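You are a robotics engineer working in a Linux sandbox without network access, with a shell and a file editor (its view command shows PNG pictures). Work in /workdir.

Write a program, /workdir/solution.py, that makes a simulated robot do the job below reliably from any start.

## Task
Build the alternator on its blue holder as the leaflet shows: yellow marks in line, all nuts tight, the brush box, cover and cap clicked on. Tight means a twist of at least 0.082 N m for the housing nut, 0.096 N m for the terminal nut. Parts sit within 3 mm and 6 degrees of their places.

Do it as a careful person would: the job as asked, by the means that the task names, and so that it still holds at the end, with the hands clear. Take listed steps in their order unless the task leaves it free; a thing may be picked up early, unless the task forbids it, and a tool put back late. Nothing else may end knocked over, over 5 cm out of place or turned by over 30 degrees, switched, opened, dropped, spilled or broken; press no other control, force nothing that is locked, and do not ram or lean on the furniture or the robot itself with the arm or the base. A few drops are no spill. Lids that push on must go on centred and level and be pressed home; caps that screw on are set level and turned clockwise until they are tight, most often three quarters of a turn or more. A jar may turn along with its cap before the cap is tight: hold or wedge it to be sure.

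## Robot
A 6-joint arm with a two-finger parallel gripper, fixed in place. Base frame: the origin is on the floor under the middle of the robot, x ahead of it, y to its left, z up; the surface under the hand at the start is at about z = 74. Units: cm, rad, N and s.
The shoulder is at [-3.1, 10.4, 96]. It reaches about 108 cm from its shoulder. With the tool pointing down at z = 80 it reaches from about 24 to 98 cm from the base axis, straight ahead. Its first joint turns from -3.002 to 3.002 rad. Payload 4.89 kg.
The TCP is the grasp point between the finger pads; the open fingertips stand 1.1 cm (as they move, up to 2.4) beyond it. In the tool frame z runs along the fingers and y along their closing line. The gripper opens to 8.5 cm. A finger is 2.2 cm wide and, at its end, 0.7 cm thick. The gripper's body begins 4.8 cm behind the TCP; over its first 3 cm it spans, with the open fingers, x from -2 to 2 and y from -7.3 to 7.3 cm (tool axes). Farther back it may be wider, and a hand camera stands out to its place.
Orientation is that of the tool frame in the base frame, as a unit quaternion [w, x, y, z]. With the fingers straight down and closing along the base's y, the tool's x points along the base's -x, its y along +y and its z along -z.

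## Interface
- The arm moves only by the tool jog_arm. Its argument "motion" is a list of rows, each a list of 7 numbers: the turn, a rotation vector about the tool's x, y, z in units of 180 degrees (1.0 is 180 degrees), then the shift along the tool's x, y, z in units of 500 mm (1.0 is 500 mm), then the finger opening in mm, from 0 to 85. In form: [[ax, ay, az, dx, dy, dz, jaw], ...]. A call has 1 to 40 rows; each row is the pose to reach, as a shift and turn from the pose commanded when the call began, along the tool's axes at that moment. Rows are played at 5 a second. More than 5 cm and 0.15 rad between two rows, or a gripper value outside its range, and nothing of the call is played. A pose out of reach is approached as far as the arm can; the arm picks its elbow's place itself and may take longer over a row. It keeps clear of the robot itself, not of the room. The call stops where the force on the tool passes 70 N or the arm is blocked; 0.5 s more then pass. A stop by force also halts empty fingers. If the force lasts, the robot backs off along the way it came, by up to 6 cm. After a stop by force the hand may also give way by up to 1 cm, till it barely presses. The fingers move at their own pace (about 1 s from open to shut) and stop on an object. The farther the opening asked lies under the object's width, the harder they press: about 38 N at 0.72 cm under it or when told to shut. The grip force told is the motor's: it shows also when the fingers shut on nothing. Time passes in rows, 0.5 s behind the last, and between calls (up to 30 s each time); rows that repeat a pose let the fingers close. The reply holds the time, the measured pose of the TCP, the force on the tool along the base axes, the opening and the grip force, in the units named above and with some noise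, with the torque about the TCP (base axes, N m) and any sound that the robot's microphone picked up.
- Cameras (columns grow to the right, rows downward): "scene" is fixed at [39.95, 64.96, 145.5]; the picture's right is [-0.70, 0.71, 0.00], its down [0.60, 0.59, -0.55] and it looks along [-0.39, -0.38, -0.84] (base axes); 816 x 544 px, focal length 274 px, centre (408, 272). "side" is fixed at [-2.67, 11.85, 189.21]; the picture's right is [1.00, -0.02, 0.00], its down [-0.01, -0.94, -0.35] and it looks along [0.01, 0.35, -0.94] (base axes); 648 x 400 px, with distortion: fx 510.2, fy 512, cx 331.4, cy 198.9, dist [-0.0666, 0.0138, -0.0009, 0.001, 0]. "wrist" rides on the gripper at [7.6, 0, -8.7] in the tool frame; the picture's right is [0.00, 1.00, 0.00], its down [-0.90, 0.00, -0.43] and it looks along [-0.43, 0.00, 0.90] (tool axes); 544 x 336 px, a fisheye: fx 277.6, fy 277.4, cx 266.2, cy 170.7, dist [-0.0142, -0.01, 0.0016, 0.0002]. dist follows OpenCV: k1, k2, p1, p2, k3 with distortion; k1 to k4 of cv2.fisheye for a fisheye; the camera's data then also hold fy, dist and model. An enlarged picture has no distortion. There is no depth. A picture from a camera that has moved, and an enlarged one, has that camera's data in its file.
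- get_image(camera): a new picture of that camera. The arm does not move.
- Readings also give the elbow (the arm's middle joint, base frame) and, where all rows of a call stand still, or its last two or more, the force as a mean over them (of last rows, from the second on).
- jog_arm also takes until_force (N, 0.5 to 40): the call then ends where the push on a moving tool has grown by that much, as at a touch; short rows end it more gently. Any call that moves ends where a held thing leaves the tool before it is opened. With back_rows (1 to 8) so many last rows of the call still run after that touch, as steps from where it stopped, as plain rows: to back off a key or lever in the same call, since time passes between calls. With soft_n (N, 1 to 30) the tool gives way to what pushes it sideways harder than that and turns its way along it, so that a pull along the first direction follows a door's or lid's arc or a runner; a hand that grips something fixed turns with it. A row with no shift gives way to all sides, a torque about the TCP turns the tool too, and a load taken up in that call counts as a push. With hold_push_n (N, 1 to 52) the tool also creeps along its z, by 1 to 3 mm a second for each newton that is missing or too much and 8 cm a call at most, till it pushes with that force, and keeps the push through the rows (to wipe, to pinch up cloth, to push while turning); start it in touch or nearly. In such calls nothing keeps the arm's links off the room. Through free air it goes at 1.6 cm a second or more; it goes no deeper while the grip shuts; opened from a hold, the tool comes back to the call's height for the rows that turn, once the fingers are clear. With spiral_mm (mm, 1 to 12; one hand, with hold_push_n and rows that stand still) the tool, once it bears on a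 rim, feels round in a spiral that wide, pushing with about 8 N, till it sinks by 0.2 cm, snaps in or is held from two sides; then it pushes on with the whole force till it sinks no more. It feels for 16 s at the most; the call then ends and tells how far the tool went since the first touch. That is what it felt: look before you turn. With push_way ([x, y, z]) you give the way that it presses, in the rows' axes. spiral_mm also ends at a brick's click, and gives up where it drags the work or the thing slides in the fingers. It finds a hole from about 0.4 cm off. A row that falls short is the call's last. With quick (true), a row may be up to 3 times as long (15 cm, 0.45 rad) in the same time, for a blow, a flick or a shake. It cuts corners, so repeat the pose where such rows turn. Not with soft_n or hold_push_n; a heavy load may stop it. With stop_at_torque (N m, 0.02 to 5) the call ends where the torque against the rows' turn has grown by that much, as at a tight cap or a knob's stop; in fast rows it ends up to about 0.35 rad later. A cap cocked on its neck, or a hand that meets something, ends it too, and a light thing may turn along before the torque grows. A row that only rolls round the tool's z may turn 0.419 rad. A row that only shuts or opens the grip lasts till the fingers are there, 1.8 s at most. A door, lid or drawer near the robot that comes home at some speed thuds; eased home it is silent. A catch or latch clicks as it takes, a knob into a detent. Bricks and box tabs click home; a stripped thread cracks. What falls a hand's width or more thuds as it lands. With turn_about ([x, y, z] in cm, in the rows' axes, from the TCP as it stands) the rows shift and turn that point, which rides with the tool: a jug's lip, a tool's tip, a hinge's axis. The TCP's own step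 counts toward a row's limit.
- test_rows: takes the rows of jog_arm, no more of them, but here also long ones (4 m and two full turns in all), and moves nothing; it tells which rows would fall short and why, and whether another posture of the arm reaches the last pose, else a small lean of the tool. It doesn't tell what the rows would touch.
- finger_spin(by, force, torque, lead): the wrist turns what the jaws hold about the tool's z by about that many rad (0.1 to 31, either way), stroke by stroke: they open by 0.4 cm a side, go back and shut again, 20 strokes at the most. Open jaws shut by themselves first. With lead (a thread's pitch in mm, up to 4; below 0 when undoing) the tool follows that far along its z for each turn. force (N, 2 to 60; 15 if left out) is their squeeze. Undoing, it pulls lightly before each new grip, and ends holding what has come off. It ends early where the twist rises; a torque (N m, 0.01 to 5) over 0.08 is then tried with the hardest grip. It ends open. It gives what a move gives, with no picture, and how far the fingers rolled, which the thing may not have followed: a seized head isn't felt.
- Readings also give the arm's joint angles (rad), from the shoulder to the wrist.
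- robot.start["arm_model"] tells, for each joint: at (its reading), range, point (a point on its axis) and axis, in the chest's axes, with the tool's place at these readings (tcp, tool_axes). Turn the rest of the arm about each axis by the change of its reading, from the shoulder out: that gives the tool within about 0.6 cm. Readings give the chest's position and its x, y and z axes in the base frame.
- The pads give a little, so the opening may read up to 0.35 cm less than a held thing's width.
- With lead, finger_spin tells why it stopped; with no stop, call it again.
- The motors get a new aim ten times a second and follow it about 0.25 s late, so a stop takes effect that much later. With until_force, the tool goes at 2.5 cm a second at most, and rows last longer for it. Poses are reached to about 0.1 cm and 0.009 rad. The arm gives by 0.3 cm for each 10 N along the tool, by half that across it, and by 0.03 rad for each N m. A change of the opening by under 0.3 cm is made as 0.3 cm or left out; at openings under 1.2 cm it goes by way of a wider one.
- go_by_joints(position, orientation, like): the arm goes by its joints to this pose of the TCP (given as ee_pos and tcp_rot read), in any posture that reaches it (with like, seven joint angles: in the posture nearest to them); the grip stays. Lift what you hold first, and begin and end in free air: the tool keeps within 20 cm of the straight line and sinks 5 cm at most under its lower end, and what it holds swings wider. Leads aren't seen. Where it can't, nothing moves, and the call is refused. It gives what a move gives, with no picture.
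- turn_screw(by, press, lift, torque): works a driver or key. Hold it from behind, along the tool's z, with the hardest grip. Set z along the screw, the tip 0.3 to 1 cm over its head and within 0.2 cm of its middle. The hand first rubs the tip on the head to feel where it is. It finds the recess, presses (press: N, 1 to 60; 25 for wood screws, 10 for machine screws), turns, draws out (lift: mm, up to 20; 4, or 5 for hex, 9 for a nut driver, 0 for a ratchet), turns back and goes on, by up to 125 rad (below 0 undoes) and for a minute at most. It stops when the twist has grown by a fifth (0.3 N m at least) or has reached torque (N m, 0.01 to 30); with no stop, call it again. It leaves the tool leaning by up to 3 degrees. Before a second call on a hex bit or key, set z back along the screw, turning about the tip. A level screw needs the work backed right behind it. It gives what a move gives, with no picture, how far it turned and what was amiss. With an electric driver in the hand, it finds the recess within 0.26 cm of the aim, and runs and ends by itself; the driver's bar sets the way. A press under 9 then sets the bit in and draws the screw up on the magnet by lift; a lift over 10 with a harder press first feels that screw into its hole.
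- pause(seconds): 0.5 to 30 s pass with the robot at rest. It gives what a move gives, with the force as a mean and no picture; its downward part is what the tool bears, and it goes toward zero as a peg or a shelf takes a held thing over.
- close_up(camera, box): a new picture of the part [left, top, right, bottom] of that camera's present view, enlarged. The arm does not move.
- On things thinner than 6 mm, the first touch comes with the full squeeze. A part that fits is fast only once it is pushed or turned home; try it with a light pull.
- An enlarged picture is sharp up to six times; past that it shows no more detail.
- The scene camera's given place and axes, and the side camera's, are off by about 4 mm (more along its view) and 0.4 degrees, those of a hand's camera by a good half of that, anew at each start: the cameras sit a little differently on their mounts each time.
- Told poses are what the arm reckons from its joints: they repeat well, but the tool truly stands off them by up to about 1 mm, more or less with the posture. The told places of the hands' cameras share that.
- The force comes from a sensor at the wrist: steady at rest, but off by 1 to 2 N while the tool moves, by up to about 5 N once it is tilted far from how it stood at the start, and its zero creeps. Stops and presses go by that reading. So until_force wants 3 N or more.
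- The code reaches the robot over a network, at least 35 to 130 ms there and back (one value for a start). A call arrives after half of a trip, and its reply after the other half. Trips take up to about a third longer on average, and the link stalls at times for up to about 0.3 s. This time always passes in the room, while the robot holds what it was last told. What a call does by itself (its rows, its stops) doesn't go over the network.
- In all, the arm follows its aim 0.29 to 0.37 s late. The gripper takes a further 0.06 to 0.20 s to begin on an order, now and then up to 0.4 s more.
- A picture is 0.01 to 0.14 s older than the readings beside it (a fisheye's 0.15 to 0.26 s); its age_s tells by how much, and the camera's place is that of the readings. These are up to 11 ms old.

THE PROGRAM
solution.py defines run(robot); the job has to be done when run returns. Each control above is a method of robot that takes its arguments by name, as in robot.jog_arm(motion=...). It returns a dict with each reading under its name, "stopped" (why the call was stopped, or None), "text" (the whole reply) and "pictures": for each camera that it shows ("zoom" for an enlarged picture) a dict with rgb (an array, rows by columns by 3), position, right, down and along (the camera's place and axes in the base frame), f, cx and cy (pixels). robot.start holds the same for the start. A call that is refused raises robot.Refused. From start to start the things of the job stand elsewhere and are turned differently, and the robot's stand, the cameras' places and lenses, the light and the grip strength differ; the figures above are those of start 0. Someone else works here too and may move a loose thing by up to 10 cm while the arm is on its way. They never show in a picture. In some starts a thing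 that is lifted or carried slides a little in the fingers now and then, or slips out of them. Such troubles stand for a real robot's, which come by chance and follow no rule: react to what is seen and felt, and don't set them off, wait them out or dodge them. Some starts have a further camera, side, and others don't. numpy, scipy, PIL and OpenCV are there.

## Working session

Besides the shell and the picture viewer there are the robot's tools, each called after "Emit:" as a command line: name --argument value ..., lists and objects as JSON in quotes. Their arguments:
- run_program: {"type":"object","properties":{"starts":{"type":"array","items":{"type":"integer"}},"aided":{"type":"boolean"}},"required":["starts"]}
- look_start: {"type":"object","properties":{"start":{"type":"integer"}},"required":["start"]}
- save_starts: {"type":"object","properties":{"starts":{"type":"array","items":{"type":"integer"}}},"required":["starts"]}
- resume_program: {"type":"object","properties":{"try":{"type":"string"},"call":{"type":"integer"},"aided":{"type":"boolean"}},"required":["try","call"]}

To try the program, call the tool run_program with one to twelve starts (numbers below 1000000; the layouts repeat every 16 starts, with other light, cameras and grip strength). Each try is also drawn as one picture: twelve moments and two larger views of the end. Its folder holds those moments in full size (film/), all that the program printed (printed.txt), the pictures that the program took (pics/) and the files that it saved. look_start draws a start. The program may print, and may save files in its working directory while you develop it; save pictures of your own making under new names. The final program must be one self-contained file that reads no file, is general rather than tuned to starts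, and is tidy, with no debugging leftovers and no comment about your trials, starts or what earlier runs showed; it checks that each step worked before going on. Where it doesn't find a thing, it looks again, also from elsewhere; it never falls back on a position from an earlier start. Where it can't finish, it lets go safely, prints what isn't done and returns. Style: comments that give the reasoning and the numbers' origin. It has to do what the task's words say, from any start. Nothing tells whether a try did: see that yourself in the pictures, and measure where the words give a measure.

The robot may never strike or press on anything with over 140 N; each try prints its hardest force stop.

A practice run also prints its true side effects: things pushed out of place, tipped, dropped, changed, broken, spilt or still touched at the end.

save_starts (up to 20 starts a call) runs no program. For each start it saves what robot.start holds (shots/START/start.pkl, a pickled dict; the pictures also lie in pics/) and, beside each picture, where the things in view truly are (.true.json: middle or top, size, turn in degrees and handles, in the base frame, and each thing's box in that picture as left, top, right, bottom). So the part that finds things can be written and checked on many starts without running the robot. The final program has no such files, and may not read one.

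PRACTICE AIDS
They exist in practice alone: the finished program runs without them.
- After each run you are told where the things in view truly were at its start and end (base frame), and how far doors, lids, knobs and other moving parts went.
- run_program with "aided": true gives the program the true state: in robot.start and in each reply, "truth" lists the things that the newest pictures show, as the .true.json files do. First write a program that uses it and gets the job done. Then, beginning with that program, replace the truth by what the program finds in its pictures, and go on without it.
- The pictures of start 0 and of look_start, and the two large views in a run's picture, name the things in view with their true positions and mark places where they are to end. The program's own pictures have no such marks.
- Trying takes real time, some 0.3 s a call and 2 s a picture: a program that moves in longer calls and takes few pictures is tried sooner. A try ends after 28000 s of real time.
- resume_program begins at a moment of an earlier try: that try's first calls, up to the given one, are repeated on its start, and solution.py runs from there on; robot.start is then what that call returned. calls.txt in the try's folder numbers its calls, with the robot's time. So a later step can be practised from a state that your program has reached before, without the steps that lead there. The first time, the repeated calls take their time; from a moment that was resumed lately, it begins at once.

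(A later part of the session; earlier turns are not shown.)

View /workdir/tmp/s.png

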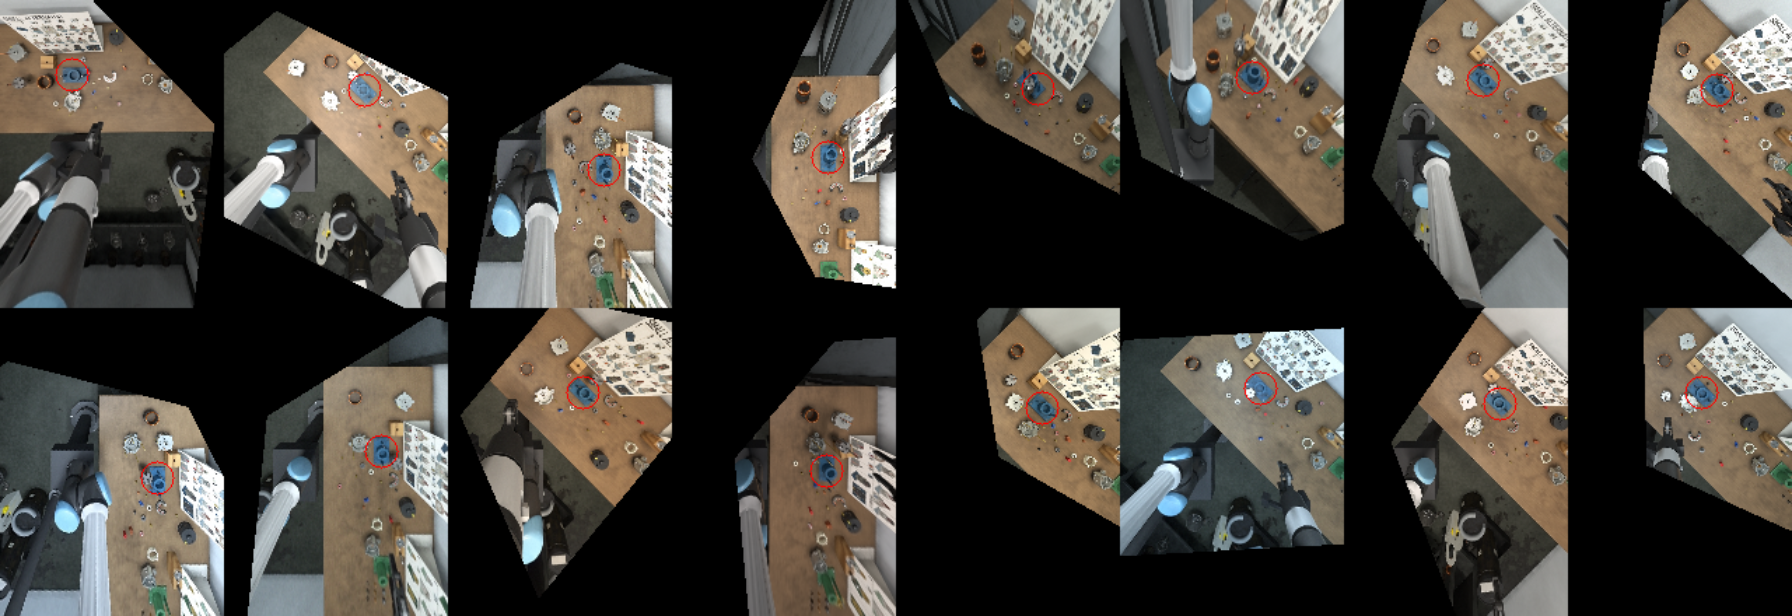

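```bash
cd /workdir; ls; ls src dev runs; wc -l src/* dev/*.py
```

```text
__pycache__
dev
pics
runs
shots
solution.py
src
start0
tmp
dev:
b.sh
dbg.py
e1.py
fit0.py
js.py
meas.py
mk.sh
r1.py
sheet.py
truth.py
x1.py
xlib.py

runs:
002_start1
003_start0
004_start0
005_start0
006_start0
007_start0
008_start0
009_start0
010_start0
011_start0
012_start0
013_start0
014_start0
015_start0
016_start0
017_start0

src:
a_head.py
b_shapes.py
c_vision.py
d_arm.py
e_hand.py
   79 src/a_head.py
  231 src/b_shapes.py
  206 src/c_vision.py
  225 src/d_arm.py
  217 src/e_hand.py
   72 dev/dbg.py
   34 dev/e1.py
   85 dev/fit0.py
   10 dev/js.py
   65 dev/meas.py
   10 dev/r1.py
   18 dev/sheet.py
    9 dev/truth.py
   35 dev/x1.py
   66 dev/xlib.py
 1362 total
```

```bash
cd /workdir; cat src/a_head.py src/b_shapes.py
```

```text
"""Builds the small alternator on its blue holder, in the leaflet's order.

Units are cm, rad and N.  Each part has a frame of its own: the origin lies on its axis at the
height of its foot, and once it is built in, its yellow mark points along -y and the holder's
thick pin stands on +x.  All sizes were measured on enlarged pictures of the parts.
"""
import math

import cv2
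import numpy as np
from scipy.spatial.transform import Rotation

PI = math.pi
UP = np.array([0.0, 0.0, 1.0])


def wrap(angle):
    return (angle + PI) % (2 * PI) - PI


def turn(vector):
    return Rotation.from_rotvec(vector).as_matrix()


def rotvec(matrix):
    return Rotation.from_matrix(matrix).as_rotvec()


def heading(angle):
    return np.array([math.cos(angle), math.sin(angle), 0.0])


def norm(vector):
    return float(np.linalg.norm(vector))


class Pose:
    """A frame: its origin p and its axes, the columns of R."""

    def __init__(self, p=(0, 0, 0), R=None):
        self.p = np.array(p, float)
        self.R = np.eye(3) if R is None else np.array(R, float)

    @staticmethod
    def level(p, yaw=0.0):
        return Pose(p, turn(yaw * UP))

    def __matmul__(self, other):
        return Pose(self.p + self.R @ other.p, self.R @ other.R)

    def inverse(self):
        return Pose(-self.R.T @ self.p, self.R.T)

    def out(self, points):
        """Points of this frame, in the outer one."""
        return np.asarray(points, float) @ self.R.T + self.p

    def into(self, points):
        return (np.asarray(points, float) - self.p) @ self.R

    def shifted(self, by):
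        return Pose(self.p + by, self.R)

    def raised(self, by):
        return self.shifted(by * UP)

    @property
    def yaw(self):
        return math.atan2(self.R[1, 0] - self.R[0, 1], self.R[0, 0] + self.R[1, 1])

    @property
    def tilt(self):
        return math.acos(min(1.0, max(-1.0, self.R[2, 2])))


class Trouble(Exception):
    """A step did not work out."""


# ------------------------------------------------------------------------------------------
# Outlines: the edges of each part that show in a picture
# ------------------------------------------------------------------------------------------

class Shape:
    """Edge points with their tangents, and the upright tubes that may hide them."""

    def __init__(self, spacing, period=2 * PI):
        self.spacing = spacing
        self.period = period            # the turn after which it looks the same; 0 if round
        self.points, self.tangents = np.zeros((0, 3)), np.zeros((0, 3))
        self.walls, self.solids, self.bulk = [], [], []

    def _add(self, points, tangents):
        self.points = np.vstack([self.points, points])
        self.tangents = np.vstack([self.tangents, tangents])
        return self

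    def ring(self, r, z, at=(0, 0), middle=0.0, span=2 * PI):
        n = max(math.ceil(r * span / self.spacing), math.ceil(2 * span))
        a = middle + span * ((np.arange(n) + 0.5) / n - 0.5)
        return self._add(np.c_[at[0] + r * np.cos(a), at[1] + r * np.sin(a), np.full(n, z)],
                         np.c_[-np.sin(a), np.cos(a), np.zeros(n)])

    def lines(self, corners, z, closed=True):
        corners = np.c_[np.array(corners, float), np.full(len(corners), z)]
        for a, b in zip(corners, np.roll(corners, -1, axis=0) if closed else corners[1:]):
            n = math.ceil(norm(b - a) / self.spacing)
            self._add(a + np.outer((np.arange(n) + 0.5) / n, b - a),
                      np.tile((b - a) / norm(b - a), (n, 1)))
        return self

    def wall(self, r, low, high, at=(0, 0)):
        """An upright cylinder, of which the two flanks show."""
        self.walls.append((np.array(at, float), r, low, high))
        return self

    def solid(self, r, low, high, at=(0, 0), bore=-1.0):
        self.solids.append((np.array(at, float), r, bore, low, high))
        return self.column(r, high, at)

    def column(self, r, top, at=(0, 0)):
        """Room that the hand has to keep out of."""
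        self.bulk.append((at[0], at[1], r, top))
        return self

    def columns(self, pose):
        bulk = np.array(self.bulk)
        tops = pose.out(bulk[:, [0, 1, 3]])
        return np.c_[tops[:, :2], bulk[:, 2], tops[:, 2]]

    def underside(self):
        return np.array([[x, y, 0] + r * heading(k * PI / 4) for x, y, r, _ in self.bulk for k in range(8)])

    def seen_from(self, eye):
        """The edge points that the part itself leaves free to an eye in its own frame."""
        points, tangents = [self.points], [self.tangents]
        for at, r, low, high in self.walls:
            way = eye[:2] - at
            z = np.linspace(low, high, max(3, math.ceil((high - low) / self.spacing / 1.5)))
            for side in (-1, 1):
                a = math.atan2(way[1], way[0]) + side * math.acos(min(1.0, r / norm(way)))
                points.append(np.c_[np.tile(at + r * heading(a)[:2], (len(z), 1)), z])
                tangents.append(np.tile(UP, (len(z), 1)))
        points, tangents = np.vstack(points), np.vstack(tangents)
        slope = (eye[:2] - points[:, :2]) / np.maximum(eye[2] - points[:, 2:], 0.1)
        free = np.ones(len(points), bool)
        for at, r, bore, low, high in self.solids:
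            # The sight line climbs through the tube's height from `first` to `last`.
            first, last = np.maximum(low - points[:, 2], 0.05), high - points[:, 2]
            foot = points[:, :2] - at
            nearest = np.clip(-(foot * slope).sum(1) / ((slope ** 2).sum(1) + 1e-9),
                              first, np.maximum(first, last))
            off = [np.linalg.norm(foot + slope * t[:, None], axis=1) for t in (nearest, first, last)]
            free &= ~((last > first) & (off[0] < r - 0.01) & (np.maximum(off[1], off[2]) > bore + 0.01))
        return points[free], tangents[free]


STUD_ANGLES = np.radians([45.0, 135.0, -141.9, -38.1])
STUDS = [6.155 * heading(a)[:2] for a in STUD_ANGLES]
TERMINAL = np.array([3.345, -1.355])    # the copper stud; the rectifier's peg mirrors it
PEG = TERMINAL * [-1, 1]
REGULATOR_AT = np.array([0.0, -3.64])


def holder_shape():
    s = Shape(0.35)
    s.ring(4.165, 3.52).ring(2.8, 3.52).ring(4.165, 0.59).ring(2.8, 0.59).solid(4.165, 0, 3.52, bore=2.8)
    s.lines([(9.48, 5.49), (-9.48, 5.49), (-9.48, -5.49), (9.48, -5.49)], 0.57)
    for x, r, tip in ((7.2, 0.47, 0.236), (-6.8, 0.307, 0.153)):
        at = (x, 0)
        s.ring(0.79, 3.93, at).wall(0.79, 0.8, 3.7, at).solid(0.79, 0, 3.93, at)
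        s.ring(tip, 6.19, at).wall(r, 4.1, 5.5, at).solid(r, 0, 5.9, at).column(r, 6.2, at)
    for x in np.linspace(-8.7, 8.7, 16):
        for y in np.linspace(-4.7, 4.7, 9):
            if abs(x) > 8 or abs(y) > 4:
                s.column(0.9, 1.0 if abs(x) > 7 and abs(y) > 3 else 0.6, (x, y))    # bolts in the corners
    return s


def drive_end_shape():
    s = Shape(0.3)
    s.ring(5.41, 3.39).ring(5.175, 3.39).solid(5.41, 0.3, 3.39, bore=4.7)
    s.ring(2.25, 1.67).ring(1.91, 1.67).ring(0.97, 0.31).solid(2.25, 0, 1.67, bore=1.85)
    for x, hole, end in ((7.2, 0.496, 1.12), (-6.8, 0.33, 0.96)):
        s.ring(hole, 1.59, (x, 0)).ring(end, 1.59, (x, 0), 0 if x > 0 else PI, 2.2)
        s.column(end, 1.6, (x, 0)).column(1.7, 1.6, (0.8 * x, 0))
    for at in STUDS:
        s.wall(0.28, 4.0, 9.4, at).ring(0.19, 9.83, at).solid(0.28, 2, 9.7, at).column(0.8, 3.4, at)
    return s


def slip_ring_end_shape():
    s = Shape(0.22)
    s.ring(1.456, 4.62).ring(0.85, 4.62).solid(1.456, 0, 4.62, bore=0.85).column(5.41, 3.55)
    for a, span in ((0, 0.8), (PI / 2, 1.0), (PI, 0.8), (-PI / 2, 1.25)):
        s.ring(5.39, 3.55, middle=a + (0.06 * math.cos(a)), span=span)
    for a, at in zip(STUD_ANGLES, STUDS):
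        s.ring(0.34, 3.55, at).ring(0.745, 3.55, at, a, 2.4).column(0.8, 3.55, at)
    s.wall(0.284, 3.8, 9.6, TERMINAL).ring(0.21, 10.0, TERMINAL).solid(0.284, 0, 9.85, TERMINAL)
    s.wall(0.244, 3.7, 4.6, PEG)
    for x in (-1.1, 1.1):
        s.wall(0.19, 3.7, 4.4, REGULATOR_AT + [x, 0])
    return s


def rectifier_shape():
    s = Shape(0.2)
    s.ring(2.38, 0.87, middle=PI / 2, span=3.3).ring(4.585, 0.87, middle=PI / 2, span=3.3)
    s.ring(0.84, 1.87, TERMINAL).ring(0.34, 1.87, TERMINAL).solid(0.84, 0, 1.87, TERMINAL)
    s.ring(0.84, 0.76, PEG).ring(0.3, 0.76, PEG).column(0.84, 0.8, PEG)
    for a in np.linspace(-0.1, PI + 0.1, 11):
        s.column(1.2, 1.2, 3.5 * heading(a))
    for k in range(6):
        diode = 3.095 * heading(PI / 2 + (k - 2.5) * 0.544)
        s.ring(0.583, 1.0, diode).ring(0.42, 1.18, diode)
    return s


def regulator_shape():
    s = Shape(0.1, PI)
    s.lines([(1.7, 0.695), (-1.7, 0.695), (-1.7, -0.695), (1.7, -0.695)], 0.895).solid(0.78, 0, 1.7)
    for x in (-1.1, 1.1):
        s.ring(0.238, 0.895, (x, 0)).column(0.9, 0.9, (x, 0))
    for k in range(4):
        for side in (-0.05, 0.05):
            x = (k - 1.5) * 0.298 + side
            s.lines([(x, -0.5), (x, 0.5)], 1.94, closed=False)
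    return s


def brush_box_shape():
    s = Shape(0.1)
    s.ring(1.14, 1.9).ring(1.14, 0.0).wall(1.14, 0.2, 1.6).solid(1.14, 0, 1.9).solid(0.85, 0, 1.6, (0, -1.7))
    s.lines([(0.8, -1.1), (0.8, -2.557), (-0.8, -2.557), (-0.8, -1.1)], 1.63, closed=False)
    for x in (-1, 1):
        s.lines([(x * 0.265, -1.17), (x * 0.531, -1.17), (x * 0.531, -2.35), (x * 0.265, -2.35)], 1.765)
    return s


def cover_shape():
    s = Shape(0.3)
    s.ring(5.196, 3.42).ring(5.196, 0.0).solid(5.196, 0, 3.42)
    s.ring(1.683, 3.42).ring(1.683, 4.4).ring(1.5, 4.63).solid(1.683, 0, 4.4)
    s.spacing = 0.12    # the hole and the mark are all that tell how it is turned
    s.ring(0.76, 3.42, TERMINAL)
    return s.lines([(0.46, -3.9), (-0.46, -3.9), (-0.46, -5.12), (0.46, -5.12)], 3.42)


def nut_shape(flats, height):
    s = Shape(0.07, PI / 3)
    s.lines([flats / math.sqrt(3) * heading(PI / 6 + k * PI / 3)[:2] for k in range(6)], height - 0.09)
    return s.ring(0.369, height).ring(flats / 2, 0.0).solid(flats / 2, 0, height - 0.09)


def bearing_shape(outer, seal_out, seal_in, bore, height):
    s = Shape(0.15, 0)
    for r in (outer, seal_out, seal_in, bore):
        s.ring(r, height)
    return s.column(outer, height)


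def stator_shape():
    s = Shape(0.35, 0)
    s.ring(4.99, 3.41).ring(4.99, 1.0).ring(3.836, 3.41).ring(3.836, 1.0).wall(4.99, 1.1, 3.3)
    s.ring(4.564, 4.34).ring(3.983, 4.34)
    return s.solid(4.99, 1.0, 3.41, bore=3.836).solid(4.564, 0, 4.34, bore=3.983)


def rotor_shape():
    s = Shape(0.12, 0)
    s.ring(0.36, 13.79).wall(0.591, 9.7, 13.3).solid(0.591, 8.7, 13.5)
    s.ring(0.881, 9.51).ring(0.881, 8.7).solid(0.881, 8.7, 9.51)
    s.spacing = 0.4
    return s.ring(3.7, 7.8).wall(3.74, 4.8, 7.2).column(3.8, 8.7)


def cap_shape():
    s = Shape(0.08, 0).ring(0.447, 1.524).ring(0.745, 1.22).ring(0.745, 0.06).wall(0.745, 0.1, 1.1)
    return s.solid(0.745, 0, 1.22).solid(0.55, 0, 1.42)


def bush_shape():
    s = Shape(0.1, 0).ring(1.042, 2.325).ring(0.338, 2.325).ring(1.042, 1.61).ring(0.674, 0.05)
    return s.wall(0.674, 0.1, 1.4).solid(1.042, 1.61, 2.325).solid(0.674, 0, 1.61)


def sleeve_shape():
    return Shape(0.12, 0).ring(1.642, 0.85).ring(0.979, 0.85).ring(1.642, 0.02).solid(1.642, 0, 0.85)


SHAPES = {
    "holder": holder_shape(),
    "drive end housing": drive_end_shape(),
    "large bearing": bearing_shape(1.724, 1.479, 1.0, 0.754, 1.06),
    "stator": stator_shape(),
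    "rotor": rotor_shape(),
    "small bearing": bearing_shape(1.376, 1.19, 0.821, 0.633, 0.76),
    "sleeve": sleeve_shape(),
    "slip ring housing": slip_ring_end_shape(),
    "housing nut": nut_shape(1.19, 1.11),
    "rectifier": rectifier_shape(),
    "regulator": regulator_shape(),
    "brush box": brush_box_shape(),
    "cover": cover_shape(),
    "bush": bush_shape(),
    "terminal nut": nut_shape(1.41, 0.9),
    "cap": cap_shape(),
}
```

```bash
cd /workdir; cat src/c_vision.py
```

```text
# ------------------------------------------------------------------------------------------
# Vision: outlines are searched for in a picture, then fitted to its edges
# ------------------------------------------------------------------------------------------

def tip_reach(opening):
    """How far the fingertips stand beyond the TCP.  They swing on links 5.7 cm long."""
    return math.sqrt(5.7 ** 2 - (opening / 2 - 0.55) ** 2) - 3.25


def camera_pose(picture):
    axes = np.array([picture[k] for k in ("right", "down", "along")], float).T
    return Pose(picture["position"], turn(rotvec(axes)))


class View:
    """A picture without distortion, and where the hand was when it was taken."""

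    def __init__(self, picture, tool=None, opening=0.0, fix=None):
        self.rgb = np.asarray(picture["rgb"])
        self.f, self.centre = picture["f"], np.array([picture["cx"], picture["cy"]])
        self.told = self.camera = camera_pose(picture)
        self.tool, self.opening = tool, opening
        if fix:
            self.correct(fix)
        # The root evens out the contrast of dark and bright parts.
        self.image = cv2.GaussianBlur(np.sqrt(self.rgb.astype(np.float32) / 255), (0, 0), 1.0)

    def correct(self, fix):
        """`fix` shifts and turns the camera from its told place, along the tool's axes."""
        mount = Pose(self.told.p, self.tool.R)
        self.camera = mount @ fix @ mount.inverse() @ self.told

    def project(self, points):
        q = self.camera.into(points)
        return q[..., :2] / np.maximum(q[..., 2:], 1e-3) * self.f + self.centre

    def scale(self, point):
        """Pixels to a cm at that point."""
        return self.f / max(self.camera.into(point)[2], 1.0)

    def on_plane(self, pixel, z):
        ray = np.append((np.asarray(pixel, float) - self.centre) / self.f, 1.0) @ self.camera.R.T
        return self.camera.p + ray * (z - self.camera.p[2]) / ray[2]

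    def shows(self, points, margin=4):
        """Whether points lie in the picture and not behind a finger (2.2 cm wide)."""
        pixels = self.project(points)
        free = ((pixels > margin) & (pixels < np.array(self.rgb.shape[1::-1]) - 1 - margin)).all(-1)
        if self.tool:
            q, eye = self.tool.into(points), self.tool.into(self.camera.p)
            for x in (-1.15, 0.0, 1.15):
                share = (x - q[..., 0]) / np.maximum(eye[0] - q[..., 0], 1e-3)
                cross = q + share[..., None] * (eye - q)
                aside = np.abs(cross[..., 1]) - self.opening / 2
                above = tip_reach(self.opening) + 0.05 - cross[..., 2]
                free &= ~((share > 0) & (above > 0) & (aside > -0.08) & (aside < 0.9 + 0.5 * above))
        return free

    def sample(self, image, points):
        pixels = self.project(points).astype(np.float32)
        return cv2.remap(image, pixels[..., 0], pixels[..., 1], cv2.INTER_LINEAR,
                         borderMode=cv2.BORDER_REPLICATE)

    def edges(self, points, tangents, window):
        """For each point the nearest strong edge across its tangent: normal, offset, strength."""
        pixels = self.project(points)
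        along = self.project(points + 0.01 * tangents) - pixels
        along /= np.linalg.norm(along, axis=1, keepdims=True) + 1e-12
        normals = np.c_[-along[:, 1], along[:, 0]]
        steps = np.arange(-window - 2, window + 3)
        profile = 0
        for aside in (-1.5, 0.0, 1.5):
            at = (pixels + aside * along)[:, None] + normals[:, None] * steps[None, :, None]
            at = at.astype(np.float32)
            profile = profile + cv2.remap(self.image, at[..., 0], at[..., 1], cv2.INTER_LINEAR,
                                          borderMode=cv2.BORDER_REPLICATE) / 3
        slope = np.linalg.norm(profile[:, 2:] - profile[:, :-2], axis=2) / 2
        before, here, after = slope[:, :-2], slope[:, 1:-1], slope[:, 2:]
        peaks = here * (here >= before) * (here >= after)
        best = np.argmax(np.sqrt(peaks) * np.exp(-0.5 * (steps[2:-2] / (0.8 * window)) ** 2), axis=1)
        a, b, c, strength = (v[np.arange(len(best)), best] for v in (before, here, after, peaks))
        offset = steps[2:-2][best] + np.clip(0.5 * (a - c) / np.minimum(a - 2 * b + c, -1e-9), -0.5, 0.5)
        # The wood's grain stays under 0.005 a pixel; the parts' edges have 0.02 and more.
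        return normals, offset, np.clip((strength - 0.004) / 0.012, 0, 1)


def visible_edges(shape, pose, view):
    points, tangents = shape.seen_from(pose.into(view.camera.p))
    points, tangents = pose.out(points), tangents @ pose.R.T
    free = view.shows(points)
    return points[free], tangents[free], len(free)


def support(shape, pose, view):
    """The share of the outline in view that lies on an edge of the picture, within 0.3 mm."""
    points, tangents, count = visible_edges(shape, pose, view)
    if len(points) < 0.25 * count:
        return 0.0
    near = max(1.3, 0.03 * view.scale(points.mean(0)))
    _, offset, strength = view.edges(points, tangents, math.ceil(near) + 2)
    return float(np.mean(strength * (np.abs(offset) < near)))


def fit(shape, start, views, slack, windows=(0.2, 0.12, 0.07, 0.05, 0.04), axes=np.eye(3), fix=None):
    """Moves the outline onto the edges of the views, by robust least squares.

    `slack` tells how far the pose may be off: three shifts and three turns along `axes`.  With
    `fix`, the camera's place on the hand is fitted too, and returned with the pose."""
    pivot = shape.points.mean(0)
    slack = np.r_[slack, [0.3] * 3 + [0.006] * 3] if fix else np.array(slack, float)
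    slack = np.maximum(slack, 1e-6)
    total, pose = np.zeros(len(slack)), start
    for window in windows:
        rows, misses, weights, scales = [], [], [], []
        for view in views:
            points, tangents, _ = visible_edges(shape, pose, view)
            if len(points) < 5:
                continue
            reach = max(3, round(window * view.scale(points.mean(0))))
            normals, offset, strength = view.edges(points, tangents, reach)
            q = view.camera.into(points)
            grad = view.f / q[:, 2:] * np.c_[normals, -(normals * q[:, :2]).sum(1) / q[:, 2]]
            push = grad @ view.camera.R.T
            row = [push @ axes, np.cross(points - pose.out(pivot), push) @ axes]
            if fix:
                row += [-push @ view.tool.R, -np.cross(points - view.camera.p, push) @ view.tool.R]
            rows.append(np.hstack(row))
            misses.append(offset)
            weights.append(strength)
            scales.append(np.full(len(offset), max(0.8, reach / 4)))
        if not rows:
            break
        rows, misses = np.vstack(rows), np.concatenate(misses)
        weights, scales = np.concatenate(weights), np.concatenate(scales)
        step = np.zeros(len(slack))
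        for _ in range(6):
            # Neighbouring points err together, so each counts as if it were good to 3 pixels.
            w = weights / (1 + ((misses - rows @ step) / scales) ** 2) / 3.0 ** 2
            step = np.linalg.solve(rows.T @ (rows * w[:, None]) + np.diag(slack ** -2),
                                   rows.T @ (w * misses) - total / slack ** 2)
        total += step
        R = turn(axes @ step[3:6]) @ pose.R
        pose = Pose(pose.out(pivot) + axes @ step[:3] - R @ pivot, R)
        if fix:
            fix = fix @ Pose(step[6:9], turn(step[9:]))
            for view in views:
                view.correct(fix)
    return (pose, fix) if fix else pose


def edge_field(view, centre, z, cell, half):
    """The edges of the picture, seen from above in the plane z, as doubled angles."""
    grid = np.arange(-half, half + 1) * cell
    points = np.dstack([*np.meshgrid(centre[0] + grid, centre[1] + grid), np.full((len(grid),) * 2, z)])
    blur = 0.5 * cell * view.scale([centre[0], centre[1], z])
    image = view.sample(cv2.GaussianBlur(view.image, (0, 0), blur) if blur > 1 else view.image, points)
    gx, gy = (cv2.Sobel(image, cv2.CV_32F, *d, scale=1 / 8) for d in ((1, 0), (0, 1)))
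    field = np.dstack([(gx * gx - gy * gy).sum(2), 2 * (gx * gy).sum(2)])
    # Every clear edge counts alike, so that a glint does not outweigh a whole outline.
    field *= (view.shows(points, 1) / ((gx * gx + gy * gy).sum(2) + 0.02 ** 2))[..., None]
    return cv2.GaussianBlur(field.astype(np.float32), (0, 0), 0.6)


def search(shape, view, centre, radius, count=3, cell=None):
    """The likeliest upright poses of a shape within `radius` of `centre`."""
    size = np.linalg.norm(shape.points[:, :2], axis=1).max()
    cell = cell or max(0.04 + 0.018 * size, 1.0 / view.scale(centre))
    reach = math.ceil(radius / cell)
    pad = math.ceil((size + 1.2) / cell)
    turns = math.ceil(shape.period * size / (2 * cell)) if shape.period else 1
    base = np.median(shape.points[:, 2])
    fields, width = {}, 2 * reach + 1
    scores = np.zeros((turns, width, width), np.float32)
    for k in range(turns):
        pose = Pose.level(centre, k * shape.period / turns)
        points, tangents = shape.seen_from(pose.into(view.camera.p))
        # Each point is looked up in the plane nearest to its height, as the camera sees it there.
        layers = centre[2] + base + 1.5 * np.round((points[:, 2] - base) / 1.5)
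        eye = view.camera.p
        ends = [eye + (p - eye) * ((layers - eye[2]) / (p[:, 2] - eye[2]))[:, None]
                for p in (pose.out(points), pose.out(points + 0.01 * tangents))]
        angles = 2 * np.arctan2(*(ends[1] - ends[0])[:, 1::-1].T)
        cells = np.clip(np.round((ends[0] - centre)[:, :2] / cell).astype(int), -pad, pad) + pad
        score = np.zeros((width, width, 2), np.float32)
        for z, (i, j), way in zip(layers, cells, -np.c_[np.cos(angles), np.sin(angles)].astype(np.float32)):
            if z not in fields:
                fields[z] = edge_field(view, centre, z, cell, reach + pad)
            score += fields[z][j:j + width, i:i + width] * way
        scores[k] = score.sum(2) / len(points)
    found = []
    for _ in range(count):
        k, j, i = np.unravel_index(np.argmax(scores), scores.shape)
        found.append(Pose.level(centre + np.array([i - reach, j - reach, 0]) * cell, k * shape.period / turns))
        scores[np.arange(k - 3, k + 4) % turns, max(j - 3, 0):j + 4, max(i - 3, 0):i + 4] = -1
    return found


ON_BENCH = (1.0, 1.0, 0.08, 0, 0, 0.2)      # a part on the bench stands level; its height is known to 1 mm


def find(shape, view, centre, radius):
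    """The best fitting upright pose near `centre`, with its support."""
    poses = [fit(shape, pose, [view], ON_BENCH) for pose in search(shape, view, centre, radius)]
    return max(((support(shape, pose, view), pose) for pose in poses), key=lambda pair: pair[0])
```

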